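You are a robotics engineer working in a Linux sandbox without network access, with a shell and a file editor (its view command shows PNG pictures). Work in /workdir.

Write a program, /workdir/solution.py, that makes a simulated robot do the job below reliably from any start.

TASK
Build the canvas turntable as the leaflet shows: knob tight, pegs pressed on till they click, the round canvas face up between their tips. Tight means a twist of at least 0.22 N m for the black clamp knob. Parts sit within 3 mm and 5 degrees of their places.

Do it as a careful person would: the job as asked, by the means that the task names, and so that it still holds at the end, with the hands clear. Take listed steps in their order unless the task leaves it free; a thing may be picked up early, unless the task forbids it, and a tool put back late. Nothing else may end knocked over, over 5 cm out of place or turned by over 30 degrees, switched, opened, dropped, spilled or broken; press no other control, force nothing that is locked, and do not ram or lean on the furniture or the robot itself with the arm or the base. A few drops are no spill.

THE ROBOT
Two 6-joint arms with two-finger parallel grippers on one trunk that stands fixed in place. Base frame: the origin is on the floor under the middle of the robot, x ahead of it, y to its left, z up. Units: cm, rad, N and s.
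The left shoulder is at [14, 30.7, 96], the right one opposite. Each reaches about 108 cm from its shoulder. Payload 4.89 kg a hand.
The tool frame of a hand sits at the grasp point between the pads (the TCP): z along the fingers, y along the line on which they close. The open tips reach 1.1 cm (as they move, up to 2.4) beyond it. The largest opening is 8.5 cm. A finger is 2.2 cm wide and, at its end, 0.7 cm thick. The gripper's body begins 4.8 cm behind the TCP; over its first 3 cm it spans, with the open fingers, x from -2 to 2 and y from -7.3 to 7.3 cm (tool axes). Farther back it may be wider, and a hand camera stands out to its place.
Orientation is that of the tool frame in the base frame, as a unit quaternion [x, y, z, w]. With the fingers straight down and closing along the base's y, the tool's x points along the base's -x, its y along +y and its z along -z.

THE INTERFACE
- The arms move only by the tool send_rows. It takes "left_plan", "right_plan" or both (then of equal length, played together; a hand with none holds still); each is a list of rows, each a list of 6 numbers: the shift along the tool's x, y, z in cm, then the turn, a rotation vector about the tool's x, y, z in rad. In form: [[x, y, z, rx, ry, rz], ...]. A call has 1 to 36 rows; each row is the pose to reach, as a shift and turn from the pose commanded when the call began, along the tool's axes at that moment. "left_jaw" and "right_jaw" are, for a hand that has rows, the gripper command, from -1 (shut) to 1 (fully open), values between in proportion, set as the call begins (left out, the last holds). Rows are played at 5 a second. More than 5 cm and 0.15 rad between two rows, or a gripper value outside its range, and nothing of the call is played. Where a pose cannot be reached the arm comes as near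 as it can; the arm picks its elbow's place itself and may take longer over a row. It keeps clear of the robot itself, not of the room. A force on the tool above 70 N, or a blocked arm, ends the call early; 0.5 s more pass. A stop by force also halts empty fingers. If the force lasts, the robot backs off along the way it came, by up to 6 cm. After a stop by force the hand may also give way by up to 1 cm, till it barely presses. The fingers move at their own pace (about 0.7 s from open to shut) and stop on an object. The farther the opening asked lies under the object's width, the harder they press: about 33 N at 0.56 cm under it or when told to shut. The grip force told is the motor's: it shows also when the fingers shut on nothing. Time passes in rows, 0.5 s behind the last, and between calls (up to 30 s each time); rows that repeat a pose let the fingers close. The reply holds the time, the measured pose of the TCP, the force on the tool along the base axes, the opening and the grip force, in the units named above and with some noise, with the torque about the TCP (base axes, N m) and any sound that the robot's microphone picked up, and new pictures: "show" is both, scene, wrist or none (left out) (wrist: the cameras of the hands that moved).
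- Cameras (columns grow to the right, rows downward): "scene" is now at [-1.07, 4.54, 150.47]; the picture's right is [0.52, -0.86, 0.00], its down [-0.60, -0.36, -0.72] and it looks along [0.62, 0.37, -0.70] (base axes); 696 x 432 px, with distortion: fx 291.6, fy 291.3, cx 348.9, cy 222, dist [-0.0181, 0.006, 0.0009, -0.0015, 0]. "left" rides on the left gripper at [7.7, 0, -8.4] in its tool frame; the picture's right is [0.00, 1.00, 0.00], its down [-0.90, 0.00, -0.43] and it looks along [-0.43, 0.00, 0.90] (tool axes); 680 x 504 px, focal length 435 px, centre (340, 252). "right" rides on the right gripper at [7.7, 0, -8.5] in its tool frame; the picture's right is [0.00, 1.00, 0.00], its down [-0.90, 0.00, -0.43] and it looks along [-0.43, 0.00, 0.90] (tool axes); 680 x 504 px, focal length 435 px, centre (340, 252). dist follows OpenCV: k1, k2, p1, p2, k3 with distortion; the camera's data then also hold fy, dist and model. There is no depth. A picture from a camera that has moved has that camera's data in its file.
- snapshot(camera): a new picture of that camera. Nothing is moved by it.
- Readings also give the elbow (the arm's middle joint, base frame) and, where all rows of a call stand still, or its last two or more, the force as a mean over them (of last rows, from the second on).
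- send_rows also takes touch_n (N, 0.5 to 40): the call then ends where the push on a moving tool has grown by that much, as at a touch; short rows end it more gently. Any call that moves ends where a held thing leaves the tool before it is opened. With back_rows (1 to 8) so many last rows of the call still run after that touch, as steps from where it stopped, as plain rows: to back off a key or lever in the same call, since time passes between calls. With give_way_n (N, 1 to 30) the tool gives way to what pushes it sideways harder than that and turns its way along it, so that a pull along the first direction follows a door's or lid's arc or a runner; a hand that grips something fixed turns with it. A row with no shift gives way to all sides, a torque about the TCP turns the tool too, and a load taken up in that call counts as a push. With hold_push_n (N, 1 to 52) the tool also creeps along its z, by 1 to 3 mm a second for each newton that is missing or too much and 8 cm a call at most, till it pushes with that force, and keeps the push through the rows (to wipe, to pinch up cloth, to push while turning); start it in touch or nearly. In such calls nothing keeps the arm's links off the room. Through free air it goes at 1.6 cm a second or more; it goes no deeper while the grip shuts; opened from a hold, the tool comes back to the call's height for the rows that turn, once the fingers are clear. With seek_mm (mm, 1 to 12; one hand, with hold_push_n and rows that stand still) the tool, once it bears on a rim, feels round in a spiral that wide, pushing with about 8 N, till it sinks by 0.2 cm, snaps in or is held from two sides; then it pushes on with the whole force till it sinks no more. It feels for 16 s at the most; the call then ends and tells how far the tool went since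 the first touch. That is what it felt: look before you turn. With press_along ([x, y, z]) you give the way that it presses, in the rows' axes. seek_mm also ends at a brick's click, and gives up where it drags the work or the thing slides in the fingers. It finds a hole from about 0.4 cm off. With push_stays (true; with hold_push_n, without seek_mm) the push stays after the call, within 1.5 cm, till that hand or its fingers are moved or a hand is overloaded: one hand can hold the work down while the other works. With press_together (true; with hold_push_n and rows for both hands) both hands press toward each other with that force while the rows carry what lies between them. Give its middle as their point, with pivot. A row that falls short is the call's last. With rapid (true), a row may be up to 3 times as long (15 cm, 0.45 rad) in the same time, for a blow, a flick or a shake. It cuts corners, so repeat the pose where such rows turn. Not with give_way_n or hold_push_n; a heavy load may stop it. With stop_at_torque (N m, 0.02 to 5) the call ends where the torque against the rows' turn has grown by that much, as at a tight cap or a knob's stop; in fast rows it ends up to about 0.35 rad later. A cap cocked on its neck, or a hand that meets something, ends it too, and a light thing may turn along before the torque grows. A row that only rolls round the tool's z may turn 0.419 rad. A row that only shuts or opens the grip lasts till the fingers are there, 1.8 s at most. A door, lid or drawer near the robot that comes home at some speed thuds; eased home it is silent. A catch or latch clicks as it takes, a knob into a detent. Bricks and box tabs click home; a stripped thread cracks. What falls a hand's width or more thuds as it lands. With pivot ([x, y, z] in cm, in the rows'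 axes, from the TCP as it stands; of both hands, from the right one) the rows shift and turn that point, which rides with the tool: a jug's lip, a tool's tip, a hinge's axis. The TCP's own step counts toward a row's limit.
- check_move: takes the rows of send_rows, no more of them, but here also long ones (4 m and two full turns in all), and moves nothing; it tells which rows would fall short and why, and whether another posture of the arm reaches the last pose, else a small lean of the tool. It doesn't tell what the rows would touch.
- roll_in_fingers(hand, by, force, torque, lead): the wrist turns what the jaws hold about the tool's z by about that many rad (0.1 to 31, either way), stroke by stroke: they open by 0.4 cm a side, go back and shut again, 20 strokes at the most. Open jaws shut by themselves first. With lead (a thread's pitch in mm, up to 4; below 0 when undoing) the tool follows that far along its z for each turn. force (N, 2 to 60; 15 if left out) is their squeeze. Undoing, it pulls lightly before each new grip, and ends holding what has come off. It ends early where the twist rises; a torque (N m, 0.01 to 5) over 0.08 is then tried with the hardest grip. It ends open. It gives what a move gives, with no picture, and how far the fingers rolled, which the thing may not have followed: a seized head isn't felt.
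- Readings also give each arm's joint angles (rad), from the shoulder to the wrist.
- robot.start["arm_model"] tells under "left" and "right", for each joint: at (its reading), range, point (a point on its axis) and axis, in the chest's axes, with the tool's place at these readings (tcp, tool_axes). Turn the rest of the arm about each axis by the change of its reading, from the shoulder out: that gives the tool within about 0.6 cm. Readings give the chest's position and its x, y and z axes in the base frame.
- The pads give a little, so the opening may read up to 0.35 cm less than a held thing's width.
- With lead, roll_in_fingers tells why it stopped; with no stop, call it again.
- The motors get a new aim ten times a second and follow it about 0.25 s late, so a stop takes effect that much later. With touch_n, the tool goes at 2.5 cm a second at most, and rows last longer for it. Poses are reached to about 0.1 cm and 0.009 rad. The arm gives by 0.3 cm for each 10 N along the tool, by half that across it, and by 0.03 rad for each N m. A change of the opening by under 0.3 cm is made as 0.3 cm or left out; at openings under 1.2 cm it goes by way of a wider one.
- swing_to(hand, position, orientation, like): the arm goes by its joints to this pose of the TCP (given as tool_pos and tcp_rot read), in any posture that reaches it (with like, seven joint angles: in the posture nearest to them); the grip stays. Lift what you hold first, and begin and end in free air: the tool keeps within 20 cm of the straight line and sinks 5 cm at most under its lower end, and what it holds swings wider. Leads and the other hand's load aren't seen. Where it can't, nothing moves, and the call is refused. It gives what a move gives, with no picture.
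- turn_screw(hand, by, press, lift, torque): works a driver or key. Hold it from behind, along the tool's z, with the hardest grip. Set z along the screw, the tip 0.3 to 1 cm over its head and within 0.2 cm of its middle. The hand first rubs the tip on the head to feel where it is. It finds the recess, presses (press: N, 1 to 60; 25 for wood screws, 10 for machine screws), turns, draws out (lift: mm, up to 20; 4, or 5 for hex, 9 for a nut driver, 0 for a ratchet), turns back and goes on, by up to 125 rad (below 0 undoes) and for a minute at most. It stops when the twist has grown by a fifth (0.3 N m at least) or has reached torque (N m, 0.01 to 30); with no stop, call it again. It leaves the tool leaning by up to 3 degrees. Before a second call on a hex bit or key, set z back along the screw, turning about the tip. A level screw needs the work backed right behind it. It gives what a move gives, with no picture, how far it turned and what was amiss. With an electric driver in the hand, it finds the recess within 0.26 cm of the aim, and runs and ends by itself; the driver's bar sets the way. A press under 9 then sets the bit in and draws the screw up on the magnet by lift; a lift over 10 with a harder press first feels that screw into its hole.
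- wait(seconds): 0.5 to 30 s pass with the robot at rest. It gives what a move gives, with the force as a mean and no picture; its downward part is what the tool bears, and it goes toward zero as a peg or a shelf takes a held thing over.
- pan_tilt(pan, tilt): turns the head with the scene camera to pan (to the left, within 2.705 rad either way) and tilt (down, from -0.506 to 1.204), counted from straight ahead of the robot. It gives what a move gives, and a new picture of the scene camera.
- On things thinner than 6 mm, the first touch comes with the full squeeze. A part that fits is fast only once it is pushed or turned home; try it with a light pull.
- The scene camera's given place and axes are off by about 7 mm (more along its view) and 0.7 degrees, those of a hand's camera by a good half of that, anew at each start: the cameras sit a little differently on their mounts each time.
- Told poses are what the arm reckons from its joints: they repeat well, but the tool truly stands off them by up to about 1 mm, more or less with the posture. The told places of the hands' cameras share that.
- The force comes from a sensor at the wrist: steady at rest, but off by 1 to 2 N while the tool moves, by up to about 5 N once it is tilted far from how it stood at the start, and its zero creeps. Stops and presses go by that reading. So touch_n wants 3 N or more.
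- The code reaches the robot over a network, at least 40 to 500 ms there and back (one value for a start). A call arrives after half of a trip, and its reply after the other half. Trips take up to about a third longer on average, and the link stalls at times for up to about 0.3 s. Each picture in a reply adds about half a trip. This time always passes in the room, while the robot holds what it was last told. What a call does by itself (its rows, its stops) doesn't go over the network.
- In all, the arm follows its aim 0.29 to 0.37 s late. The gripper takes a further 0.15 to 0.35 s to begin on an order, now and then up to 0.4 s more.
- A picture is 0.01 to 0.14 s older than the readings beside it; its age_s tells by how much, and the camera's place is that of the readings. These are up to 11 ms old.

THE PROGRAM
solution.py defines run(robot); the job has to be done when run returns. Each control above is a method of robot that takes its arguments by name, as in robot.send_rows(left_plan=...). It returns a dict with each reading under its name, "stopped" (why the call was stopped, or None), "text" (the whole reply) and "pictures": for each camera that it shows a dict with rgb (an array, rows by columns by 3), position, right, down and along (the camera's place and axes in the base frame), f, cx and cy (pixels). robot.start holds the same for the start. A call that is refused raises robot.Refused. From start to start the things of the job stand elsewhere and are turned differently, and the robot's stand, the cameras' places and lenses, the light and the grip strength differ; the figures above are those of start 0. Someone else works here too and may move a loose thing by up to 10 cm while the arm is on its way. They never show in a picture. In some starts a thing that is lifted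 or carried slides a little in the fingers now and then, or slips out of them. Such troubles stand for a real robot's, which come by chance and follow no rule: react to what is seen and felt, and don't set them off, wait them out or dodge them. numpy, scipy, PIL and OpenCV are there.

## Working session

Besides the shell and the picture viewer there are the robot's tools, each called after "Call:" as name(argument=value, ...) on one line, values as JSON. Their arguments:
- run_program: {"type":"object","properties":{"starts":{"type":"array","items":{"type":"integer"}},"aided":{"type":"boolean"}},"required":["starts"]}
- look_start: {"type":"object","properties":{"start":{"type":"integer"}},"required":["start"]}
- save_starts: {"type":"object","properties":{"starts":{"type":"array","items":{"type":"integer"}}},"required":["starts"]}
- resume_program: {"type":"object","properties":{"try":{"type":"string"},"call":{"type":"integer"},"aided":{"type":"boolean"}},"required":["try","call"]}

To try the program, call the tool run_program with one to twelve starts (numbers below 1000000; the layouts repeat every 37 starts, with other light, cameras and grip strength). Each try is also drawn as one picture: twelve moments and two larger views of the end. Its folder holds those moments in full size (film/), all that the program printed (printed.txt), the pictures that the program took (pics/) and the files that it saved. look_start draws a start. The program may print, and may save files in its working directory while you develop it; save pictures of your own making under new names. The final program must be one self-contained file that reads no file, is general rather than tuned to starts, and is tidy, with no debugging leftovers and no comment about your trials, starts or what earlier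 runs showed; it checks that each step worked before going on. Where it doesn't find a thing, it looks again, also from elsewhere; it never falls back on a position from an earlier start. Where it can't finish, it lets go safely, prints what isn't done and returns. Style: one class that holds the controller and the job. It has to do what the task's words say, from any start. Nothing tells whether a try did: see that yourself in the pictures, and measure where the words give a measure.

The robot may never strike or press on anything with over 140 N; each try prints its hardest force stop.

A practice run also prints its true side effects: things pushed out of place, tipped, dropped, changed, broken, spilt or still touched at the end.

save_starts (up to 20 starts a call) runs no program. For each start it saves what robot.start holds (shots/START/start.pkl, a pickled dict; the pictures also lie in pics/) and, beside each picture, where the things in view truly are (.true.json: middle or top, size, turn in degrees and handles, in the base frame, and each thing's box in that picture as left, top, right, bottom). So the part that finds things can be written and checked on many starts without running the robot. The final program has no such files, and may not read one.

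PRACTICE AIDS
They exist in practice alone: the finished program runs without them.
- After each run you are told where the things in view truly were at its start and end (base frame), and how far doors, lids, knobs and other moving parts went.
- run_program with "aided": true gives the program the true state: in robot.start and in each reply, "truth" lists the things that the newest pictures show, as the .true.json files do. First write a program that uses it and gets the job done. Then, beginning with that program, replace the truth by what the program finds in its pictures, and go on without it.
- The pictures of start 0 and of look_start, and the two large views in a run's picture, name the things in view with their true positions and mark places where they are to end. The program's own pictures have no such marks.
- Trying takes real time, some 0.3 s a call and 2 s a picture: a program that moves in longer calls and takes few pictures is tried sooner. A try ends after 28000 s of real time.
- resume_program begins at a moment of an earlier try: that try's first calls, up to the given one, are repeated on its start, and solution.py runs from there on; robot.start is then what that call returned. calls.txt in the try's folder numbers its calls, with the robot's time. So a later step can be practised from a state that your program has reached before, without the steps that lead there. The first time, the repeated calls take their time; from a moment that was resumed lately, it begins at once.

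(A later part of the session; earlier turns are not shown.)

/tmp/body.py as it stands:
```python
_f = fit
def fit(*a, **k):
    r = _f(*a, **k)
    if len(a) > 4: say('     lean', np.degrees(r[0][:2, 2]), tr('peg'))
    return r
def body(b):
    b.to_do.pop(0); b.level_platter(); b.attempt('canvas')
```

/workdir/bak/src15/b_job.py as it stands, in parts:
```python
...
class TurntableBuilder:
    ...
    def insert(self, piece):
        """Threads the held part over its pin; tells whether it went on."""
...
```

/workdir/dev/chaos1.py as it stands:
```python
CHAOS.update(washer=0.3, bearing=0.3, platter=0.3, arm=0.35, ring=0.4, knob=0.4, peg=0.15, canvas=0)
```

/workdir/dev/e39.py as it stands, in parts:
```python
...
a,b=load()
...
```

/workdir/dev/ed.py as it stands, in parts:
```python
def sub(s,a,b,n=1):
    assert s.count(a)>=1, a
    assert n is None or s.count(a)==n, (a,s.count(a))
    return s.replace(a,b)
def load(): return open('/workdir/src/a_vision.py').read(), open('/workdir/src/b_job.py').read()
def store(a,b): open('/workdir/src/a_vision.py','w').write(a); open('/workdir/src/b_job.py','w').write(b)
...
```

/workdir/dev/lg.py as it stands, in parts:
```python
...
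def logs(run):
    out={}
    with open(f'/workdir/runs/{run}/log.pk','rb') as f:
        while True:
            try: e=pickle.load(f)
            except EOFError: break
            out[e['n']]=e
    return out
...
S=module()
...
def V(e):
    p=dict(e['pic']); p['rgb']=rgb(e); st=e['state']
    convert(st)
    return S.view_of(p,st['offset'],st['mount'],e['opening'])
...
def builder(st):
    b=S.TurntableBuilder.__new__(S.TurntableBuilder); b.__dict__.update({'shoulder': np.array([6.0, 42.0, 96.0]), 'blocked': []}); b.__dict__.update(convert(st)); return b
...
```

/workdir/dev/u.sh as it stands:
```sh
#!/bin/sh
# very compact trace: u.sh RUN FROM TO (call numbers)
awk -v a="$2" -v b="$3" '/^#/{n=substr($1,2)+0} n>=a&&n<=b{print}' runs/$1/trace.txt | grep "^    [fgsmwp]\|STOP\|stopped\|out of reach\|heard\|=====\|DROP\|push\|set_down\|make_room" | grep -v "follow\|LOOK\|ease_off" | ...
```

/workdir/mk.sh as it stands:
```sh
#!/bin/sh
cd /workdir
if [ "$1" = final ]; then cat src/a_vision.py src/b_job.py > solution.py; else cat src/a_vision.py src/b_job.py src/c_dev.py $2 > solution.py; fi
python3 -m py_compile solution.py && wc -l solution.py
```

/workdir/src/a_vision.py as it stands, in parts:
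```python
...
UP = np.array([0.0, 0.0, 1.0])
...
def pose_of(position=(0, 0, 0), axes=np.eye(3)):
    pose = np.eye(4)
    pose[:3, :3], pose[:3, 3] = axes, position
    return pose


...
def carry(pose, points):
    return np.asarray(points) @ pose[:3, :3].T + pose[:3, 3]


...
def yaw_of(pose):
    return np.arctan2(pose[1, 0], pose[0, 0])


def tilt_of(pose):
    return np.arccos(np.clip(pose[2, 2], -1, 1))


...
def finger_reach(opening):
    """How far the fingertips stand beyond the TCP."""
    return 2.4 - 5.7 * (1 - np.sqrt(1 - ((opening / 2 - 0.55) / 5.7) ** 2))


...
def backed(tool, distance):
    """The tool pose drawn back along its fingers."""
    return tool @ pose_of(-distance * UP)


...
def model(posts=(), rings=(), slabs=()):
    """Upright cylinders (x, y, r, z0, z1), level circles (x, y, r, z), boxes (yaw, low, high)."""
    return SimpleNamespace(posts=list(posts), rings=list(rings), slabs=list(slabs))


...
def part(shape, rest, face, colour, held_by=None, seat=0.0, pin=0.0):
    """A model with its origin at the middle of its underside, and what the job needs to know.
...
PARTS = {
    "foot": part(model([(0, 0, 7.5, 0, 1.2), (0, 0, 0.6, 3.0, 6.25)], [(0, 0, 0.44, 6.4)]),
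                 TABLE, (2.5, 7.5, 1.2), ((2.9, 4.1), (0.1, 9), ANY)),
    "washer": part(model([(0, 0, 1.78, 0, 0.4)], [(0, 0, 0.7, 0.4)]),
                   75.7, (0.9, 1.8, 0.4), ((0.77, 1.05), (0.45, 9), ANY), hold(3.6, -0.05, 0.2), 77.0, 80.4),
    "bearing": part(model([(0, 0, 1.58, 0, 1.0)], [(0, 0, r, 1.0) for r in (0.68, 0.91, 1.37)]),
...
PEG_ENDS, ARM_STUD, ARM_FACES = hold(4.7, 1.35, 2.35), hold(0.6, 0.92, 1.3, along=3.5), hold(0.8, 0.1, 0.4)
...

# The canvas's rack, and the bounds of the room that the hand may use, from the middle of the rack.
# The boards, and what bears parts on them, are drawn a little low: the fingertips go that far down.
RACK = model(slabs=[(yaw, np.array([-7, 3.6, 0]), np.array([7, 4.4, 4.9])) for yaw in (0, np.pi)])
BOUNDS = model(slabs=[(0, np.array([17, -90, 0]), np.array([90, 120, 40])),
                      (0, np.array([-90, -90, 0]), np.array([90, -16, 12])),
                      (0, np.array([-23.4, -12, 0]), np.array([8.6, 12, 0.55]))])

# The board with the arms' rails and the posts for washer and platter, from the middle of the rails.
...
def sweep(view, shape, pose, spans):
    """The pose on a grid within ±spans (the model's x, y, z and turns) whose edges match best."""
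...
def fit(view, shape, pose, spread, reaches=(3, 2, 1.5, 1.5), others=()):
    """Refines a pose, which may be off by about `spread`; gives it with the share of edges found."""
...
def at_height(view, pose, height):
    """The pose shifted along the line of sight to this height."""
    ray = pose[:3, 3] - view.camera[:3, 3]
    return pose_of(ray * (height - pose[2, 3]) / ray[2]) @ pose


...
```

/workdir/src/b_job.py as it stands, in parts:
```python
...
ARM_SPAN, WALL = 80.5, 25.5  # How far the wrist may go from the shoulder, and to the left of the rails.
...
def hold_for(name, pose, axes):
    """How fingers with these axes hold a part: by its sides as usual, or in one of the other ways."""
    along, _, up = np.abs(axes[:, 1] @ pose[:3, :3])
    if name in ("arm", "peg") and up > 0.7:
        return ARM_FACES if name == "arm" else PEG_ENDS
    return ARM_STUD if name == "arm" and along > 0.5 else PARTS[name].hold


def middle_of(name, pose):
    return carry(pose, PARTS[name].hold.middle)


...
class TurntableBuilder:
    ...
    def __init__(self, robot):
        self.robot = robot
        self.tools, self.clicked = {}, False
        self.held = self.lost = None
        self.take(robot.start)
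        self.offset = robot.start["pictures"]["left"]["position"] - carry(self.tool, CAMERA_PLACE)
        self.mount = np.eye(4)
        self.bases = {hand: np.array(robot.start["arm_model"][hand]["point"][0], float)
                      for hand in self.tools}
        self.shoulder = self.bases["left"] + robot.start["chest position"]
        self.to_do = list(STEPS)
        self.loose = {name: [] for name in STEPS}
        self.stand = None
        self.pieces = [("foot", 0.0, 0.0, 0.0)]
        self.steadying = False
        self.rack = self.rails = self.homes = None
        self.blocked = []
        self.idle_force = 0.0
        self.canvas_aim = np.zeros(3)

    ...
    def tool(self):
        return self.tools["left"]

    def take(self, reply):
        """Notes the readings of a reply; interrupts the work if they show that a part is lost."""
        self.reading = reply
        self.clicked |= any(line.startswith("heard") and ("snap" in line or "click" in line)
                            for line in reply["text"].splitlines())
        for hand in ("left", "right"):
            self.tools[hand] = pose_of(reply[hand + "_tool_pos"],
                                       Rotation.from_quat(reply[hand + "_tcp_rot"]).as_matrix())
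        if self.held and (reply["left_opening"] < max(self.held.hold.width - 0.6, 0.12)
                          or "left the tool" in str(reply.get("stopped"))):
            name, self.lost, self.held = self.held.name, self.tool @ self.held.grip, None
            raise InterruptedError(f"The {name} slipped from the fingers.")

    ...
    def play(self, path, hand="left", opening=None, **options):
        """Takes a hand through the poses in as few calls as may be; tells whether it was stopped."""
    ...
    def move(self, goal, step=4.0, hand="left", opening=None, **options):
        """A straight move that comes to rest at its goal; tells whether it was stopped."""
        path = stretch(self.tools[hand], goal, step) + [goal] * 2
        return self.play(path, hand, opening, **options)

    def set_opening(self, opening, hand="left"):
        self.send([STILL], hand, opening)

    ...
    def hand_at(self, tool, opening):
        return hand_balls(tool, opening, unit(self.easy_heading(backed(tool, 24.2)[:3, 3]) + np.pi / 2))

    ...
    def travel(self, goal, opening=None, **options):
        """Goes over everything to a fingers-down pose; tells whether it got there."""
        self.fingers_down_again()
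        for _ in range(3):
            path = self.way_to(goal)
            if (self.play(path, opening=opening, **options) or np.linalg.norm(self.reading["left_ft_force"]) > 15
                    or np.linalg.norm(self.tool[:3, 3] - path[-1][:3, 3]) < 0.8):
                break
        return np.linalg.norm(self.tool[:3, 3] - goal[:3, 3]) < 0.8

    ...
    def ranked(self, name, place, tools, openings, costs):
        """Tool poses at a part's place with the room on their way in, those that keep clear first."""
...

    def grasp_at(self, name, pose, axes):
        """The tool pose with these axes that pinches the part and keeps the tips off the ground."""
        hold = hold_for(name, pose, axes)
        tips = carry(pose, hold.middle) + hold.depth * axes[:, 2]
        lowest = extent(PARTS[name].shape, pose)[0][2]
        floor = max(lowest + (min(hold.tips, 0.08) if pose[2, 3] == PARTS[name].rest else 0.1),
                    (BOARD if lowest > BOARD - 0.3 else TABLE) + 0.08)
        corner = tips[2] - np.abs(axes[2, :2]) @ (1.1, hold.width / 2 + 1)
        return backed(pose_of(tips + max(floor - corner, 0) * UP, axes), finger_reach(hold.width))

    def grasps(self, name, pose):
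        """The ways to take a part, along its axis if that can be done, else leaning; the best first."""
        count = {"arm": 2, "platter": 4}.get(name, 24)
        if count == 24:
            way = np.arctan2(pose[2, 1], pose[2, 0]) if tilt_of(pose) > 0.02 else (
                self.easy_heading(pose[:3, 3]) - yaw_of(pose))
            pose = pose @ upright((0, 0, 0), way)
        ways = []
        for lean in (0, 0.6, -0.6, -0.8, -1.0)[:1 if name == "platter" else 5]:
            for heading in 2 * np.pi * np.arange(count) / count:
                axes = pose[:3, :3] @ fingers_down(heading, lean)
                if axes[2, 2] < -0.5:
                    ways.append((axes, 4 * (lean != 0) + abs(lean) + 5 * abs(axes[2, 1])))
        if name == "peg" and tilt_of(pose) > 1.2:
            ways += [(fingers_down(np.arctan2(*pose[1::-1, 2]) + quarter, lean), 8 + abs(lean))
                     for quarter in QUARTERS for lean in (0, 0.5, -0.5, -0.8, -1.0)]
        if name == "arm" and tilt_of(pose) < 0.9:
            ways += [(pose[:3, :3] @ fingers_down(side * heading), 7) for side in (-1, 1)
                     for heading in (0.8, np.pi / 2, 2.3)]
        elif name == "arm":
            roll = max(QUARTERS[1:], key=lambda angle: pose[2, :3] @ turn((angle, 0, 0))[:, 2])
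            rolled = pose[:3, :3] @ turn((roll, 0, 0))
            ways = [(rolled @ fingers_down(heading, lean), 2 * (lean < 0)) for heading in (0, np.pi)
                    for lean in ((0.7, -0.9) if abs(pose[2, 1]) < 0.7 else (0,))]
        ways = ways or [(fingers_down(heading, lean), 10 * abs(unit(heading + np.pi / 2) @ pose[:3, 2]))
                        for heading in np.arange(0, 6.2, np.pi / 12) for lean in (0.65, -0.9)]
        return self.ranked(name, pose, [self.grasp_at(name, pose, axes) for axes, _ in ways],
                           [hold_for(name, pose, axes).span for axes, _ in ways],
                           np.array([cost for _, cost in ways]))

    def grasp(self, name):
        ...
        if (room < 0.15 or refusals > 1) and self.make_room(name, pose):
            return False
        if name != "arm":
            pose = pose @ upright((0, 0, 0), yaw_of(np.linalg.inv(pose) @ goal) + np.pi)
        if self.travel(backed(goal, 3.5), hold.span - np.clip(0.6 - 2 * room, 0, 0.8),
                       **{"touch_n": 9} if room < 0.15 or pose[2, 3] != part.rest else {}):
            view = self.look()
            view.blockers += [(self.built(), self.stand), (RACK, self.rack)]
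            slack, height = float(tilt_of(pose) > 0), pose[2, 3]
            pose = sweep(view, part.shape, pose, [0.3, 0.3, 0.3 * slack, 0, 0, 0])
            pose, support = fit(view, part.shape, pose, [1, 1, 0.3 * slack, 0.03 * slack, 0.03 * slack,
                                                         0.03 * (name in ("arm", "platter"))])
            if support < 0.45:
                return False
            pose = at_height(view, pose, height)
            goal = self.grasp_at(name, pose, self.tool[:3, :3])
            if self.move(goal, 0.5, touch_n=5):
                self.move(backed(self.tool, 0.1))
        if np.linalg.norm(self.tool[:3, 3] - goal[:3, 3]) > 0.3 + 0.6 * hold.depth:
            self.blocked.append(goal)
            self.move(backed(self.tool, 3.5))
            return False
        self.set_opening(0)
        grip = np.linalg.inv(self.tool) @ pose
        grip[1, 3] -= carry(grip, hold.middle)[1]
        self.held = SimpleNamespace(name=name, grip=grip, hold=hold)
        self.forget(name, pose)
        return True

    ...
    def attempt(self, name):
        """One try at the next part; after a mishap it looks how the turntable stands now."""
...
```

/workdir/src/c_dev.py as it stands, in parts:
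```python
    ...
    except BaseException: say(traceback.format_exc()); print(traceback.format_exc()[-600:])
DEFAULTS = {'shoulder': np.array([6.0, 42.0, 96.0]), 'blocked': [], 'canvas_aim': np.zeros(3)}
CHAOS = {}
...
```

View /workdir/runs/031_start110/film.png

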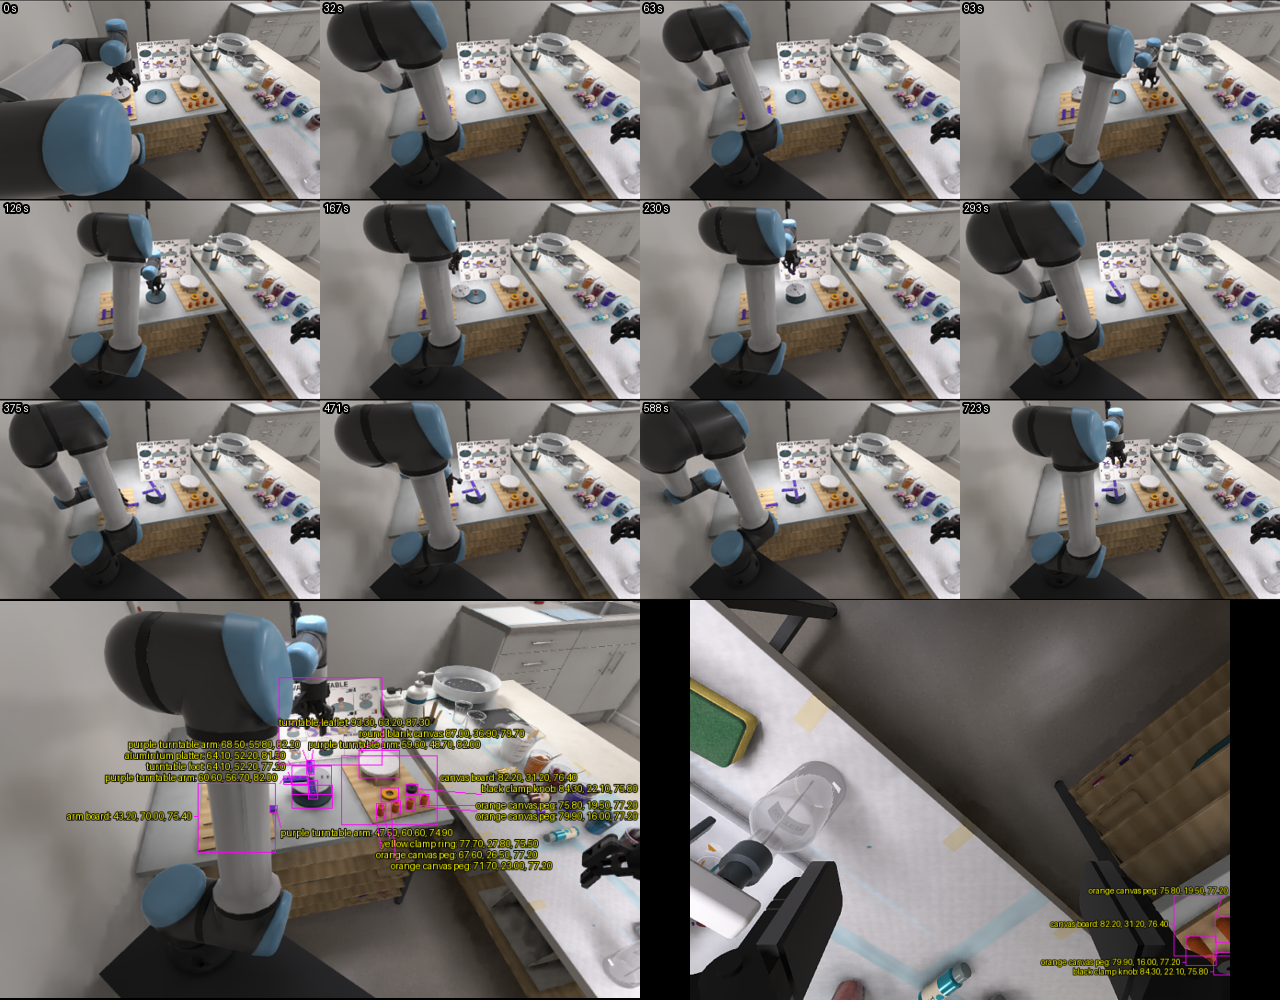

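```bash
cd /workdir && python3 - <<'E'
import sys,glob,pickle; sys.path.insert(0,'/workdir/dev')
from lg import *
L=logs('031_start110')
for n in (166,203,226,231,233,235,237,239,241,248,250):
    if n not in L: continue
    e=L[n]; b=builder(e['state']); v=V(e)
    w=b.hand_at(v.tool,0)[-3:,:3]
    print(n,v.tool[:3,3],'z',v.tool[:3,2],'wrist rails',S.carry(np.linalg.inv(b.rails),w).round(1).tolist(), 'rack y', S.carry(np.linalg.inv(b.rack),w)[:,1].round(1))
print(b.rails, b.rack, b.bases, b.shoulder)
E
grep -n "WALL\|wall" dev/e3*.py dev/e4*.py | head -10; grep -l "leant" runs/*/trace.txt
```

```text
166 [44.57 63.15 79.56] z [ 0.47 -0.44 -0.77] wrist rails [[4.0, 9.2, 24.1], [-4.8, 5.4, 26.9], [-9.8, 17.1, 26.9]] rack y [65.  61.9 73.9]
203 [44.42 63.34 79.49] z [ 0.47 -0.44 -0.77] wrist rails [[4.1, 9.5, 24.0], [-4.7, 5.6, 26.9], [-9.7, 17.3, 26.9]] rack y [65.2 62.1 74.1]
226 [43.53 64.08 78.74] z [ 0.58 -0.53 -0.62] wrist rails [[3.8, 14.0, 19.8], [-3.8, 9.7, 24.8], [-10.1, 20.7, 24.8]] rack y [69.7 66.  77.5]
231 [39.74 67.4  82.82] z [ 0.58 -0.53 -0.63] wrist rails [[3.4, 18.9, 24.0], [-3.3, 14.1, 29.6], [-10.7, 24.4, 29.6]] rack y [74.7 70.4 81.3]
233 [40.29 66.31 82.99] z [ 0.57 -0.53 -0.62] wrist rails [[3.1, 17.8, 24.1], [-3.7, 13.1, 29.7], [-11.0, 23.5, 29.7]] rack y [73.6 69.4 80.4]
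235 [39.33 67.08 84.08] z [ 0.57 -0.53 -0.63] wrist rails [[2.9, 19.0, 25.3], [-3.7, 14.1, 30.9], [-11.3, 24.3, 30.9]] rack y [74.8 70.4 81.3]
237 [39.96 66.01 84.29] z [ 0.57 -0.53 -0.62] wrist rails [[2.8, 17.8, 25.4], [-4.0, 13.1, 31.0], [-11.3, 23.5, 31.0]] rack y [73.6 69.4 80.4]
239 [39.01 66.73 85.38] z [ 0.57 -0.53 -0.62] wrist rails [[2.6, 19.0, 26.5], [-4.0, 14.1, 32.3], [-11.5, 24.3, 32.3]] rack y [74.8 70.5 81.3]
241 [39.75 65.74 85.57] z [ 0.57 -0.54 -0.62] wrist rails [[2.5, 17.8, 26.7], [-4.2, 13.1, 32.3], [-11.5, 23.4, 32.3]] rack y [73.6 69.4 80.4]
248 [38.42 65.94 87.83] z [ 0.56 -0.55 -0.62] wrist rails [[2.1, 19.0, 28.8], [-4.3, 14.2, 34.8], [-12.0, 24.3, 34.8]] rack y [74.8 70.6 81.3]
250 [39.04 64.83 87.87] z [ 0.56 -0.56 -0.62] wrist rails [[1.9, 17.8, 28.8], [-4.6, 13.1, 34.7], [-12.0, 23.4, 34.7]] rack y [73.7 69.5 80.4]
[[ 0.71 -0.7   0.   36.73]
 [ 0.7   0.71  0.   64.29]
 [ 0.    0.    1.   74.  ]
 [ 0.    0.    0.    1.  ]] [[ 0.65 -0.76  0.   86.97]
 [ 0.76  0.65  0.   36.72]
 [ 0.    0.    1.   74.  ]
 [ 0.    0.    0.    1.  ]] {'left': array([ 6., 42.,  0.]), 'right': array([  6., -42.,   0.])} [ 6. 42. 96.]
dev/e35.py:65:b=sub(b,"ARM_SPAN = 80.5\n","ARM_SPAN, WALL = 80.5, 25.5  # How far the wrist may go from the shoulder, and to the left of the rails.\n")
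dev/e35.py:76:        """The level shift by which a tool pose lies beyond the left arm's reach or too near the wall."""
dev/e35.py:81:            shift += max(carry(np.linalg.inv(self.rails), wrist)[:, 1].max() - WALL, 0) * self.rails[:3, 1]
runs/028_start103/trace.txt
runs/031_start110/trace.txt
```

```bash
cd /workdir && grep -n "leant" runs/028_start103/trace.txt | head -3 | cut -c1-250; python3 - <<'E'
import sys,glob,pickle; sys.path.insert(0,'/workdir/dev')
from lg import *
from scipy.spatial.transform import Rotation
for run in sorted(glob.glob('/workdir/runs/0[23]*_start*/log.pk'))[-22:]:
    L=logs(run.split('/')[-2]); best={}
    last=L[max(L)]; b=builder(last['state'])
    for n,e in L.items():
        p=e['pic']; told=S.pose_of(p['position'],Rotation.from_matrix(np.c_[p['right'],p['down'],p['along']]).as_matrix()); tool=told@np.linalg.inv(S.pose_of(S.CAMERA_PLACE,S.CAMERA_AXES))
        if abs(tool[2,1])>0.8: continue
        w=S.carry(np.linalg.inv(b.rails),b.hand_at(tool,0)[-3:,:3]); k=w[w[:,1].argmax()]
        key=e['where'].split('<')[0]
        if key in('overlook','peer','grasp','calibrate') and k[1]>best.get(key,(0,0,0))[1]: best[key]=k
    print(run[14:26],b.rails[:2,3].round(0),round(np.degrees(S.yaw_of(b.rails))),{k:v.round(0).astype(int).tolist() for k,v in best.items()})
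E
```

```text
110:#88 t181.2 travel<grasp<add n12 {'left_jaw': 0.18} l[38.83, 80.29, 85.59] F[0.5, -1.3, -0.6] Mz0.02 w5.04 j7 -1.866 the left forearm leant on something, up to 27 N stops so far: 1 stopped in row 8 (left hand): the arm was blocked (forearm on some
111:#89 t184.6 travel<grasp<add n14 {'left_jaw': 0.18} l[39.61, 79.51, 85.62] F[-0.4, 0.1, 0.1] Mz-0.02 w5.04 j7 -1.838 the left forearm leant on something, up to 41 N stops so far: 2 stopped in row 10 (left hand): the arm was blocked (forearm on som
112:#90 t187.1 travel<grasp<add n14 {'left_jaw': 0.18} l[38.86, 80.25, 85.54] F[0.1, -1.0, -0.7] Mz0.02 w5.04 j7 -1.869 the left forearm leant on something, up to 26 N stops so far: 3 stopped in row 10 (left hand): the arm was blocked (forearm on som
028_start102 [37. 64.] 47 {'overlook': [5, 12, 62], 'calibrate': [-20, 15, 47], 'peer': [3, 20, 38], 'grasp': [2, 18, 31]}
028_start103 [37. 64.] 45 {'overlook': [2, 22, 62], 'calibrate': [-20, 13, 47], 'peer': [-5, 23, 36], 'grasp': [-6, 21, 30]}
028_start104 [37. 64.] 47 {'overlook': [-12, 20, 62], 'calibrate': [-19, 14, 47], 'peer': [3, 20, 38], 'grasp': [2, 18, 31]}
028_start105 [38. 64.] 46 {'overlook': [-5, 18, 61], 'calibrate': [-19, 15, 47], 'peer': [3, 20, 38], 'grasp': [3, 19, 31]}
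028_start106 [37. 64.] 45 {'overlook': [8, 16, 62], 'calibrate': [-20, 14, 47], 'peer': [4, 19, 38], 'grasp': [2, 18, 31]}
028_start107 [38. 64.] 48 {'overlook': [9, 11, 62], 'calibrate': [-19, 16, 47], 'peer': [4, 20, 38], 'grasp': [3, 19, 32]}
029_start100 [37. 65.] 48 {'overlook': [5, 6, 62], 'calibrate': [-19, 15, 47], 'peer': [3, 20, 38], 'grasp': [3, 18, 31]}
029_start101 [37. 64.] 45 {'overlook': [3, 11, 62], 'calibrate': [-20, 14, 47], 'peer': [3, 19, 38], 'grasp': [2, 18, 32]}
029_start103 [37. 64.] 45 {'overlook': [-1, 12, 62], 'calibrate': [-20, 13, 47], 'peer': [3, 19, 38], 'grasp': [2, 18, 31]}
029_start104 [37. 64.] 47 {'overlook': [1, 10, 62], 'calibrate': [-19, 15, 47], 'peer': [3, 20, 38], 'grasp': [2, 18, 32]}
029_start108 [38. 64.] 51 {'overlook': [5, 10, 61], 'calibrate': [-18, 17, 47], 'peer': [4, 21, 38], 'grasp': [3, 19, 31]}
029_start109 [39. 64.] 48 {'overlook': [6, 8, 62], 'calibrate': [-18, 16, 47], 'peer': [4, 20, 38], 'grasp': [3, 19, 32]}
029_start110 [37. 64.] 45 {'overlook': [8, 19, 62], 'calibrate': [-20, 13, 47], 'peer': [3, 19, 38], 'grasp': [2, 18, 31]}
029_start111 [39. 63.] 54 {'overlook': [11, 6, 62], 'calibrate': [-17, 18, 47], 'peer': [5, 21, 38], 'grasp': [4, 20, 31]}
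031_start101 [37. 64.] 45 {'overlook': [3, 12, 62], 'calibrate': [-20, 14, 47], 'peer': [3, 19, 38], 'grasp': [2, 18, 31]}
031_start104 [37. 64.] 47 {'overlook': [1, 10, 62], 'calibrate': [-19, 14, 47], 'peer': [3, 20, 38], 'grasp': [2, 18, 31]}
031_start108 [38. 64.] 51 {'overlook': [5, 10, 62], 'calibrate': [-18, 17, 47], 'peer': [4, 21, 38], 'grasp': [3, 19, 32]}
031_start110 [37. 64.] 45 {'overlook': [6, 9, 62], 'calibrate': [-20, 13, 47], 'peer': [-12, 24, 32], 'grasp': [-10, 21, 25]}
031_start112 [39. 63.] 51 {'overlook': [8, 12, 62], 'calibrate': [-17, 17, 47], 'peer': [4, 21, 38], 'grasp': [3, 19, 31]}
031_start113 [38. 63.] 49 {'overlook': [2, 11, 62], 'calibrate': [-17, 16, 47], 'peer': [4, 20, 38], 'grasp': [3, 19, 32]}
031_start114 [38. 64.] 50 {'overlook': [-4, 12, 62], 'calibrate': [-18, 16, 47], 'peer': [4, 20, 38], 'grasp': [3, 19, 32]}
031_start115 [39. 63.] 48 {'overlook': [9, 18, 62], 'calibrate': [-18, 16, 47], 'peer': [4, 20, 38], 'grasp': [3, 19, 31]}
```

```bash
cd /workdir && for d in runs/*; do if ! grep -q DROP $d/printed.txt 2>/dev/null; then s=$(grep -o "The [a-z]* slipped" $d/printed.txt 2>/dev/null | awk '{print $2}' | tr '\n' ' '); [ -n "$s" ] && echo "${d#runs/}: $s $(grep -c 'is built' $d/printed.txt)"; fi; done; ls runs | wc -l; sh dev/u.sh 031_start108 365 460 | grep -v "measure_grip\|target" | head -50
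```

```text
016_start41: washer  0
020_start54: peg peg peg  1
020_start57: arm  0
024_start57: arm peg peg  0
024_start67: peg peg  1
026_start57: peg  0
027_start71: washer washer washer washer bearing platter arm  0
027_start75: peg  1
028_start101: washer washer  0
031_start101: washer washer washer washer washer  0
99
#365 thread n16 {'touch_n': 4} l[58.76, 44.16, 85.74] F[0.8, 1.3, 0.2] w2.41 STOP: 
 work_down (peg) -> True 82.37
#366 push<click_peg<add n6 {'hold_push_n': 28} l[58.68, 44.02, 84.9] F[-4.8, -4.1, 25.7] w2.41 heard: snap
 seated ((peg 8.00 8.30 3.93)) -> True [([74.1, 52.5, 75.2], 77.0, 90), ([68.6, 57.7, 84.4], 17.0, 0), ([57.0, 55.9, 84.4], -71.0, 0), ([59.0, 44.3, 8
===== peg@372
 find (peg) -> P[76.23 52.02 75.17] yaw-16.6 tilt89.6 ([74.1, 52.5, 75.2], 77.0, 90)
 make_room (peg P[76.23 52.02 75.17] yaw-16.6 tilt89.6) -> False 
#380 travel<grasp<add n25 {'touch_n': 9, 'left_jaw': -0.29} l[69.04, 53.73, 84.9] F[0.7, 0.6, 2.9] w3.02 STOP: 
 grasp (peg) -> False 
===== peg FAILED@385
 find (peg) -> P[72.61 52.82 75.15] yaw169.2 tilt88.9 ([74.1, 52.5, 75.2], 77.0, 90)
 make_room (peg P[72.61 52.82 75.15] yaw169.2 tilt88.9) -> False 
#393 move<grasp<add n10 {'touch_n': 5} l[75.0, 52.33, 78.92] F[-0.1, 0.2, 2.1] w5.36 STOP: 
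 grasp (peg) -> False 
===== peg FAILED@397
 find (peg) -> P[76.23 51.98 75.07] yaw169.8 tilt89.5 ([74.1, 52.5, 75.2], 77.0, 90)
 make_room (peg P[76.23 51.98 75.07] yaw169.8 tilt89.5) -> False 
 grasp (peg) -> True 
#411 travel<set_down<add n27 l[68.45, 30.7, 91.43] F[-0.6, 0.9, 0.1] w2.38
#412 travel<set_down<add n11 l[67.18, 26.06, 80.5] F[-0.5, 0.1, -0.6] w2.38
#413 move<set_down<add n14 {'touch_n': 4} l[67.25, 25.95, 77.4] F[0.1, 0.4, 0.3] w2.38 STOP: 
#414 set_opening<release<set_down n1 {'left_jaw': -0.11} l[67.25, 25.95, 77.4] F[-0.4, 0.4, 0.0] w3.85
#415 move<set_down<add n6 l[67.26, 25.94, 82.39] F[-0.8, 0.6, -0.5] w3.85
 set_down () -> None 
===== peg FAILED@417
 find (peg) -> P[65.11 26.94 76.06] yaw159.1 tilt89.7 ([66.9, 25.3, 76.1], -132.0, 90)
 grasp (peg) -> True 
#431 travel<set_down<add n16 l[71.41, 31.72, 80.19] F[-0.5, 0.0, -0.2] w4.68
#432 move<set_down<add n14 {'touch_n': 4} l[71.49, 31.78, 77.16] F[-0.2, 0.1, 0.7] w4.68 STOP: 
#433 set_opening<release<set_down n1 {'left_jaw': 0.44} l[71.49, 31.78, 77.16] F[-0.7, 0.0, 0.0] w6.12
#434 move<set_down<add n6 l[71.49, 31.78, 82.13] F[-0.2, 0.3, -0.6] w6.12
 set_down () -> None 
===== peg FAILED@436
 find (peg) -> P[71.25 34.12 75.99] yaw-91.7 tilt88.3 ([71.4, 31.7, 76.1], -177.0, 90)
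 grasp (peg) -> True 
#448 CHECK can_reach<first_in_reach<set_down every row is in reach
#449 travel<set_down<add n30 l[65.58, 26.02, 80.94] F[0.0, -0.4, 0.2] w2.38
#450 move<set_down<add n14 {'touch_n': 4} l[65.67, 26.1, 78.0] F[0.5, 0.0, 1.7] w2.38 STOP: 
#451 set_opening<release<set_down n1 {'left_jaw': -0.11} l[65.67, 26.1, 78.0] F[0.0, 0.0, 0.7] w3.85
#452 move<set_down<add n6 l[62.61, 26.05, 81.97] F[0.8, -0.5, 0.0] w3.85
 set_down () -> None 
===== peg FAILED@454
 find (peg) -> P[66.9 26.18 74.9 ] yaw0.0 tilt0.0 ([66.9, 26.1, 77.2], -107.0, 0)
 grasp (peg) -> True 
```

```bash
cd /workdir && cat dev/ed.py; cp -r src bak/src31; cat > dev/e42.py <<'E'
from ed import *
a,b=load()
a=sub(a,'''# The canvas's rack, and the bounds of the room that the hand may use, from the middle of the rack.
''','''# The canvas's rack, and the bounds of the room that the hand may use, from the middle of the rack:
# the leaflet, which leans back, the bench on the right, and the board.
''')
a=sub(a,'''BOUNDS = model(slabs=[(0, np.array([17, -90, 0]), np.array([90, 120, 40])),
                      (0, np.array([-90, -90, 0]), np.array([90, -16, 12])),
                      (0, np.array([-23.4, -12, 0]), np.array([8.6, 12, 0.55]))])
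''','''BOUNDS = model(slabs=[(0, np.array([x, -90, 0]), np.array([90, 120, z]))
                      for x, z in ((16, 7), (19.5, 15), (24, 40))]
               + [(0, np.array([-90, -90, 0]), np.array([90, -16, 12])),
                  (0, np.array([-23.4, -12, 0]), np.array([8.6, 12, 0.55]))])
''')
b=sub(b,"ARM_SPAN, WALL = 80.5, 25.5","ARM_SPAN, WALL = 80.5, 22.5")
b=sub(b,'''        self.held = self.lost = None
        self.take(robot.start)''','''        self.held = self.lost = None
        self.wall = WALL
        self.take(robot.start)''')
b=sub(b,'''        for hand in ("left", "right"):
            self.tools[hand] = pose_of(reply''','''        self.wall -= 2 * ("left forearm leant" in reply["text"])
        for hand in ("left", "right"):
            self.tools[hand] = pose_of(reply''')
b=sub(b,'''            shift += max(carry(np.linalg.inv(self.rails), wrist)[:, 1].max() - WALL, 0) * self.rails[:3, 1]
''','''            leftmost = carry(np.linalg.inv(self.rails), wrist)[:, 1].max()
            shift += max(leftmost - self.wall, 0) * self.rails[:3, 1]
''')
b=sub(b,'''    def grasp_at(self, name, pose, axes):
        """The tool pose with these axes that pinches the part and keeps the tips off the ground."""
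        hold = hold_for(name, pose, axes)
        tips = carry(pose, hold.middle) + hold.depth * axes[:, 2]
''','''    def grasp_at(self, name, pose, axes, along):
        """The tool pose with these axes that pinches the part and keeps the tips off the ground.

        Leaning fingers rise along the edge of their tips, so that their low corner meets the part.
        """
        hold = hold_for(name, pose, axes)
        tips = carry(pose, hold.middle + (along, 0, 0)) + hold.depth * axes[:, 2]
''')
b=sub(b,'''        corner = tips[2] - np.abs(axes[2, :2]) @ (1.1, hold.width / 2 + 1)
        return backed(pose_of(tips + max(floor - corner, 0) * UP, axes), finger_reach(hold.width))
''','''        lift = max(floor - tips[2] + np.abs(axes[2, :2]) @ (1.1, hold.width / 2 + 1), 0)
        slide = np.clip(lift / axes[2, 0], -0.85, 0.85) * axes[:, 0] if abs(axes[2, 0]) > 0.3 else 0 * UP
        return backed(pose_of(tips + slide + (lift - slide[2]) * UP, axes), finger_reach(hold.width))
''')
b=sub(b,'''        return self.ranked(name, pose, [self.grasp_at(name, pose, axes) for axes, _ in ways],
                           [hold_for(name, pose, axes).span for axes, _ in ways],
                           np.array([cost for _, cost in ways]))
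''','''        ways = [(axes, along, cost + 5 * (along != 0)) for axes, cost in ways
                for along in ((0, -2.0, 3.4) if hold_for(name, pose, axes) is PARTS["arm"].hold else (0,))]
        return self.ranked(name, pose, [self.grasp_at(name, pose, axes, along) for axes, along, _ in ways],
                           [hold_for(name, pose, axes).span for axes, _, _ in ways],
                           np.array([cost for _, _, cost in ways]))
''')
b=sub(b,'''            slack, height = float(tilt_of(pose) > 0), pose[2, 3]
            pose = sweep(view, part.shape, pose, [0.3, 0.3, 0.3 * slack, 0, 0, 0])
            pose, support = fit(view, part.shape, pose, [1, 1, 0.3 * slack, 0.03 * slack, 0.03 * slack,
                                                         0.03 * (name in ("arm", "platter"))])
            if support < 0.45:
                return False
            pose = at_height(view, pose, height)
            goal = self.grasp_at(name, pose, self.tool[:3, :3])
            if self.move(goal, 0.5, touch_n=5):
                self.move(backed(self.tool, 0.1))
        if np.linalg.norm(self.tool[:3, 3] - goal[:3, 3]) > 0.3 + 0.6 * hold.depth:
            self.blocked.append(goal)
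            self.move(backed(self.tool, 3.5))
            return False
        self.set_opening(0)
        grip''','''            slack = float(tilt_of(pose) > 0)
            seen = sweep(view, part.shape, pose, [0.3, 0.3, 0.3 * slack, 0, 0, 0])
            seen, support = fit(view, part.shape, seen, [1, 1, 0.3 * slack, 0.03 * slack, 0.03 * slack,
                                                         0.03 * (name in ("arm", "platter"))])
            if support < 0.45:
                return False
            seen = at_height(view, seen, pose[2, 3])
            goal = pose_of((seen @ np.linalg.inv(pose) @ goal @ pose_of(finger_reach(hold.width) * UP))[:3, 3],
                           self.tool[:3, :3])
            goal, pose = backed(goal, finger_reach(hold.width)), seen
            if self.move(goal, 0.5, touch_n=5):
                self.move(backed(self.tool, 0.1))
        if np.linalg.norm(self.tool[:3, 3] - goal[:3, 3]) < 0.3 + 0.6 * hold.depth:
            self.set_opening(0)
        if self.reading["left_grasp_force"] < 5 or self.reading["left_opening"] < max(hold.width - 0.6, 0.12):
            self.blocked.append(goal)
            self.move(backed(self.tool, 3.5))
            return False
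        grip''')
store(a,b)
E
grep -h "set_opening<grasp" runs/031_start11[2-5]/trace.txt | head -3 | cut -c1-200; python3 - <<'E'
import re
print(open('/workdir/runs/031_start112/calls.txt').read()[:200])
E
```

```text
def sub(s,a,b,n=1):
    assert s.count(a)>=1, a
    assert n is None or s.count(a)==n, (a,s.count(a))
    return s.replace(a,b)
def load(): return open('/workdir/src/a_vision.py').read(), open('/workdir/src/b_job.py').read()
def store(a,b): open('/workdir/src/a_vision.py','w').write(a); open('/workdir/src/b_job.py','w').write(b)
def block(s,start,end,new):
    i=s.index(start); j=s.index(end,i); return s[:i]+new+s[j:]
#26 t55.3 set_opening<grasp<add n1 {'left_jaw': -1.0} l[42.5, 80.18, 77.89] F[0.2, 0.0, 0.7] Mz0.01 w3.6 j7 0.789
#42 t85.1 set_opening<grasp<add n1 {'left_jaw': -1.0} l[71.34, 32.66, 77.38] F[0.1, -0.1, 0.4] Mz0.01 w3.12 j7 0.002
#62 t121.7 set_opening<grasp<add n1 {'left_jaw': -1.0} l[52.71, 73.17, 81.08] F[-0.2, 0.4, 0.6] Mz0.02 w2.52 j7 -0.386
1 2.8 s send_rows
2 5.3 s send_rows
3 5.4 s snapshot
4 8.2 s send_rows
5 8.3 s snapshot
6 13.1 s send_rows
7 13.2 s snapshot
8 17.1 s send_rows
9 17.2 s snapshot
10 20.5 s send_rows
11 20.6 s snapshot
```

```bash
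cd /workdir && python3 - <<'E'
s=open('dev/e42.py').read()
i=s.index("            seen = at_height(view, seen, pose[2, 3])"); j=s.index("store(a,b)")
s=s[:i]+'''            seen, tips = at_height(view, seen, pose[2, 3]), carry(goal, finger_reach(hold.width) * UP)
            goal = pose_of((carry(seen @ np.linalg.inv(pose), tips) - tips) * (1, 1, 0)) @ goal
            pose = seen
            if self.move(goal, 0.5, touch_n=5):
                self.move(backed(self.tool, 0.1))
        reached = np.linalg.norm(self.tool[:3, 3] - goal[:3, 3]) < 0.3 + 0.6 * hold.depth
        if reached:
            self.set_opening(0)
        if not reached or self.shut_past(hold):
            self.blocked.append(goal)
            self.move(backed(self.tool, 3.5))
            return False
        grip\'\'\')
b=sub(b,\'\'\'        if self.held and (reply["left_opening"] < max(self.held.hold.width - 0.6, 0.12)
                          or "left the tool" in str(reply.get("stopped"))):
\'\'\',\'\'\'        if self.held and (self.shut_past(self.held.hold) or "left the tool" in str(reply.get("stopped"))):
\'\'\')
b=sub(b,\'\'\'    def send(self, rows\'\'\',\'\'\'    def shut_past(self, hold):
        """Whether the fingers are too close together to have a part by this hold."""
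        return self.reading["left_opening"] < max(hold.width - 0.6, 0.12)

    def send(self, rows\'\'\')
b=sub(b,\'\'\'                    or self.held.hold is ARM_STUD):\'\'\',\'\'\'                    or abs(middle_of(name, self.held.grip)[0]) > 1.6 or self.held.hold is ARM_STUD):\'\'\')
'''+s[j:]
open('dev/e42.py','w').write(s)
E
cd dev && python3 e42.py && cd .. && sed -i "s/'blocked': \[\]/'blocked': [], 'wall': 22.5/" dev/lg.py src/c_dev.py && ./mk.sh dev dev/chaos1.py && awk 'length>112{print FILENAME": "FNR": "length}' src/a_vision.py src/b_job.py; cat dev/mkres.py; cat dev/b30.py
python3 - <<'E'
import sys; sys.path.insert(0,'/workdir/dev')
from lg import *
for run,n,name in (('031_start101',40,'washer'),('031_start110',166,'arm'),('031_start108',379,'peg')):
    L=logs(run); n=min(k for k in L if k>=n); st=L[n]['state']; b=builder(st); b.blocked=[]
    for pose in b.loose[name]:
        g=b.grasps(name,pose)
        print(run,name,pose[:3,3],pose[:3,2])
        for t,r in g[:4]: print('   ',t[:3,3],'z',t[:3,2],'x',t[:3,0],round(r,2), 'mid in tool',S.middle_of(name,np.linalg.inv(t)@pose))
E
```

```text
1934 solution.py
src/b_job.py: 185: 113
"""usage: mkres.py RUN N body.py  -> builds solution.py that resumes with the builder state of look N (or stateN.pkl)"""
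import sys, pickle, base64, os, subprocess
sys.path.insert(0,'/workdir/dev')
run,n,body=sys.argv[1],int(sys.argv[2]),sys.argv[3]
f=f'/workdir/runs/{run}/state{n}.pkl'
if os.path.exists(f): st=pickle.load(open(f,'rb'))
else:
    from lg import logs
    st=logs(run)[n]['state']
from lg import convert
convert(st)
open('/tmp/extra.py','w').write(f'''
BLOB={base64.b64encode(pickle.dumps(st))!r}
{open(body).read()}
def run(robot):
    import base64
    try:
        p=Proxy(robot); p.n={n}
        b=TurntableBuilder.__new__(TurntableBuilder); b.__dict__.update(DEFAULTS); b.__dict__.update(pickle.loads(base64.b64decode(BLOB))); b.robot=p; STATE['b']=b
        b.take(p.wait(seconds=0.5)); body(b)
    except BaseException: say(traceback.format_exc()); print(traceback.format_exc()[-600:])
''')
subprocess.run(['./mk.sh','dev','/tmp/extra.py'],cwd='/workdir')
def cont(b):
    for n in ('find_foot','survey'): setattr(TurntableBuilder, n, lambda s: None)
    _park = TurntableBuilder.park_right_hand
    TurntableBuilder.park_right_hand = lambda s: _park(s) if s.steadying else None
    b.build(); print('BUILT')
def body(b):
    b.look_at_turntable(b.gap_heading())
    cont(b)
031_start101 washer [78.48 60.49 74.  ] [0. 0. 1.]
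    [78.48 60.49 76.36] z [ 0.  0. -1.] x [-0.77 -0.64  0.  ] 2.0 mid in tool [ 0.   -0.    2.16]
    [78.48 60.49 76.36] z [ 0.  0. -1.] x [-0.58 -0.81  0.  ] 1.91 mid in tool [ 0.   -0.    2.16]
    [78.48 60.49 76.36] z [ 0.  0. -1.] x [-0.91 -0.42  0.  ] 0.65 mid in tool [-0.    0.    2.16]
    [78.48 60.49 76.36] z [ 0.  0. -1.] x [-0.35 -0.94  0.  ] 0.41 mid in tool [0.   0.   2.16]
031_start110 arm [47.17 60.77 75.7 ] [ 0.  0. -1.]
    [48.7  59.37 76.87] z [ 0.47 -0.44 -0.76] x [-0.56  0.52 -0.64] 0.42 mid in tool [ 2.6   0.   -0.14]
    [48.49 59.56 76.58] z [ 0.58 -0.53 -0.62] x [ 0.46 -0.42  0.78] 0.61 mid in tool [-2.11 -0.   -0.61]
    [46.19 61.67 76.87] z [ 0.47 -0.44 -0.76] x [-0.56  0.52 -0.64] -0.2 mid in tool [0.   0.   2.05]
    [45.98 61.86 76.58] z [ 0.58 -0.53 -0.62] x [ 0.46 -0.42  0.78] -0.24 mid in tool [ 0.   -0.    2.05]
031_start108 peg [76.23 52.02 75.17] [-0.98  0.22 -0.01]
    [74.04 52.51 76.68] z [-0.47  0.1  -0.88] x [-0.86  0.19  0.48] 0.36 mid in tool [-0.85  0.    1.27]
    [74.17 52.48 76.66] z [ 0.53 -0.12 -0.84] x [-0.82  0.18 -0.55] -2.37 mid in tool [0.81 0.   1.26]
    [73.79 52.56 76.54] z [ 0.68 -0.15 -0.71] x [-0.7   0.15 -0.7 ] -2.89 mid in tool [ 0.68 -0.    1.26]
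    [73.93 52.53 76.27] z [ 0.  0. -1.] x [-0.22 -0.98  0.  ] -0.45 mid in tool [ 0.   -0.25  1.11]
```

```bash
cd /workdir && cat > dev/e43.py <<'E'
from ed import *
a,b=load()
b=sub(b,'''        Leaning fingers rise along the edge of their tips, so that their low corner meets the part.
''','''        Leaning fingers rise along the edge of their tips, so that their low corner meets a thin part.
''')
b=sub(b,'''        slide = np.clip(lift / axes[2, 0], -0.85, 0.85) * axes[:, 0] if abs(axes[2, 0]) > 0.3 else 0 * UP
        return backed(pose_of(tips + slide + (lift - slide[2]) * UP, axes), finger_reach(hold.width))
''','''        if abs(axes[2, 0]) > 0.3 and hold.depth < 0.6:
            slide = np.clip(lift / axes[2, 0], -0.85, 0.85) * axes[:, 0]
            tips, lift = tips + slide, lift - slide[2]
        return backed(pose_of(tips + lift * UP, axes), finger_reach(hold.width))
''')
b=sub(b,'''            if (self.play(path, opening=opening, **options) or np.linalg.norm(self.reading["left_ft_force"]) > 15
                    or np.linalg.norm(self.tool[:3, 3] - path[-1][:3, 3]) < 0.8):
''','''            if (self.play(path, opening=opening, **options)
                    or np.linalg.norm(self.reading["left_ft_force"]) > 15
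                    or np.linalg.norm(self.tool[:3, 3] - path[-1][:3, 3]) < 0.8):
''')
store(a,b)
E
cd dev && python3 e43.py && cd .. && cat > dev/b31.py <<'E'
def body(b):
    for k in range(8):
        if b.attempt(b.to_do[0]): break
E
python3 dev/mkres.py 031_start110 157 dev/b31.py
```

```text
1949 solution.py
```

Call:
resume_program(try="031_start110", call=157, aided=true)

```text
start 110: the program ran to its end; ended at 468 s after 41 calls; force stops 0; side effects: none; picture: runs/032_start110/film.png
truly, at the start (base frame, cm): turntable foot middle [64.1, 52.2, 77.2], turned -47.0 degrees; ball bearing middle [71.8, 32.8, 75.4], turned -40.0 degrees; aluminium platter middle [50.9, 73.5, 78.7], turned -25.0 degrees; purple turntable arm middle [31.1, 70.1, 76.6], turned 45.0 degrees; purple turntable arm middle [34.9, 66.2, 76.6], turned -135.0 degrees; purple turntable arm middle [38.7, 62.4, 76.6], turned -135.0 degrees; purple turntable arm middle [42.5, 58.6, 76.6], turned 45.0 degrees; yellow clamp ring middle [77.7, 27.8, 75.5], turned -40.0 degrees; round blank canvas middle [87.0, 36.9, 79.7], turned -40.0 degrees; black clamp knob middle [84.3, 22.1, 75.8], turned -40.0 degrees; orange canvas peg middle [67.6, 26.5, 77.2], turned -40.0 degrees; orange canvas peg middle [71.7, 23.0, 77.2], turned -40.0 degrees; orange canvas peg middle [75.8, 19.5, 77.2], turned -40.0 degrees; orange canvas peg middle [79.9, 16.0, 77.2], turned -40.0 degrees; arm board middle [42.8, 70.3, 75.4], turned -45.0 degrees
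truly, at the end (base frame, cm): turntable foot middle [64.1, 52.2, 77.2], turned -47.0 degrees; aluminium platter middle [64.1, 52.2, 81.4], turned -32.0 degrees; purple turntable arm middle [69.0, 49.2, 82.1], turned -31.0 degrees; purple turntable arm middle [59.2, 55.1, 82.1], turned 149.0 degrees; purple turntable arm middle [61.1, 47.3, 82.1], turned -122.0 degrees; purple turntable arm middle [67.0, 57.0, 82.1], turned 59.0 degrees; yellow clamp ring middle [77.7, 27.8, 75.5], turned -40.0 degrees; round blank canvas middle [87.0, 36.9, 79.7], turned -40.0 degrees; black clamp knob middle [84.3, 22.1, 75.8], turned -40.0 degrees; orange canvas peg middle [67.6, 26.5, 77.2], turned -40.0 degrees; orange canvas peg middle [71.7, 23.0, 77.2], turned -40.0 degrees; orange canvas peg middle [75.8, 19.5, 77.2], turned -40.0 degrees; orange canvas peg middle [79.9, 16.0, 77.2], turned -40.0 degrees; turntable leaflet middle [93.3, 63.2, 87.3], turned -48.0 degrees; canvas board middle [82.2, 31.2, 76.4], turned -40.0 degrees; arm board middle [42.8, 70.4, 75.4], turned -45.0 degrees
arm FAILED@178 arm@198
```

```bash
cd /workdir && sh dev/u.sh 032_start110 157 200 | cut -c1-170
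```

```text
 find (arm) -> P[47.19 60.74 75.7 ] yaw-42.9 tilt0.0 ([47.9, 60.2, 74.9], -43.0, 179)
 grasp (arm) -> True 
 measure_grip (~) -> True grip [ 2.3 0.01 -0.45] tilt [36.1 0.1] at [45.46 62.39 78.76] true ([46.1, 61.9, 77.9], -42.0, 179)
#172 CHECK can_reach<first_in_reach<set_down every row is in reach
#173 travel<set_down<add n25 l[43.62, 71.02, 80.41] F[-0.7, 0.3, 0.1] w2.21
#174 move<set_down<add n14 {'touch_n': 4} l[43.61, 70.99, 77.31] F[-0.8, 0.6, 1.2] w2.21 STOP: 
#175 set_opening<release<set_down n1 {'left_jaw': -0.15} l[43.61, 71.0, 77.3] F[-0.9, 1.0, 0.2] w3.61
#176 move<set_down<add n6 l[48.11, 69.77, 79.17] F[-1.6, 0.6, -0.1] w3.61
 set_down () -> None 
===== arm FAILED@178
 find (arm) -> P[46.15 70.31 74.9 ] yaw164.5 tilt0.0 ([45.3, 70.6, 75.8], 165.0, 0)
 grasp (arm) -> True 
 measure_grip (~) -> True grip [-0.04 0.02 2.48] tilt [-0.4 0.3] at [46.18 70.37 78.87] true ([45.3, 70.6, 79.8], 165.0, 0)
 measure_grip (~) -> True grip [-0.04 0.02 2.48] tilt [-0.4 0.3] at [63.62 52.19 92.37] true ([64.4, 51.8, 93.3], -32.0, 0)
 measure_grip (~) -> True grip [-0.04 0.02 2.48] tilt [-0.4 0.3] at [68.11 49.64 82.92] true ([68.9, 49.2, 83.8], -31.0, 0)
#195 thread n17 {'touch_n': 4} l[68.28, 49.58, 83.64] F[0.0, -0.1, 1.1] w2.21 STOP: 
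 work_down (arm) -> True 81.16
 seated ((arm 7.20 4.80 5.50)) -> True [([69.0, 49.2, 82.1], -31.0, 0), ([59.2, 55.1, 82.1], 149.0, 0), ([61.1, 47.3, 82.1], -122.0, 0), ([67.0, 57.0,
===== arm@198
```

```bash
cd /workdir && ./mk.sh final && cp solution.py bak/solution33.py && rm -rf bak/src33 && cp -r src bak/src33 && python3 -m pyflakes solution.py 2>/dev/null; awk 'length>112{print FNR": "length}' solution.py; grep -n "open(\|pickle\|truth\|#" solution.py | cut -c1-140
```

```text
1837 solution.py
16:# ---------------------------------------------------------------------------------------- geometry
110:# ------------------------------------------------------------------------------------------ models
190:# The canvas's rack, and the bounds of the room that the hand may use, from the middle of the rack:
191:# the leaflet, which leans back, the bench on the right, and the board.
192:# The boards, and what bears parts on them, are drawn a little low: the fingertips go that far down.
199:# The board with the arms' rails and the posts for washer and platter, from the middle of the rails.
287:# ------------------------------------------------------------------------------------------ vision
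702:# --------------------------------------------------------------------------------------------- job
706:CROSSWISE = -0.4  # A part whose axis has a larger cosine with the fingers can't be stood up.
707:ARM_SPAN, WALL = 80.5, 22.5  # How far the wrist may go from the shoulder, and to the left of the rails.
752:    # Moving
880:    # Seeing
1115:    # Picking up
1385:    # Putting on
1585:    # The knob
1656:    # The canvas
1788:    # The whole job
```

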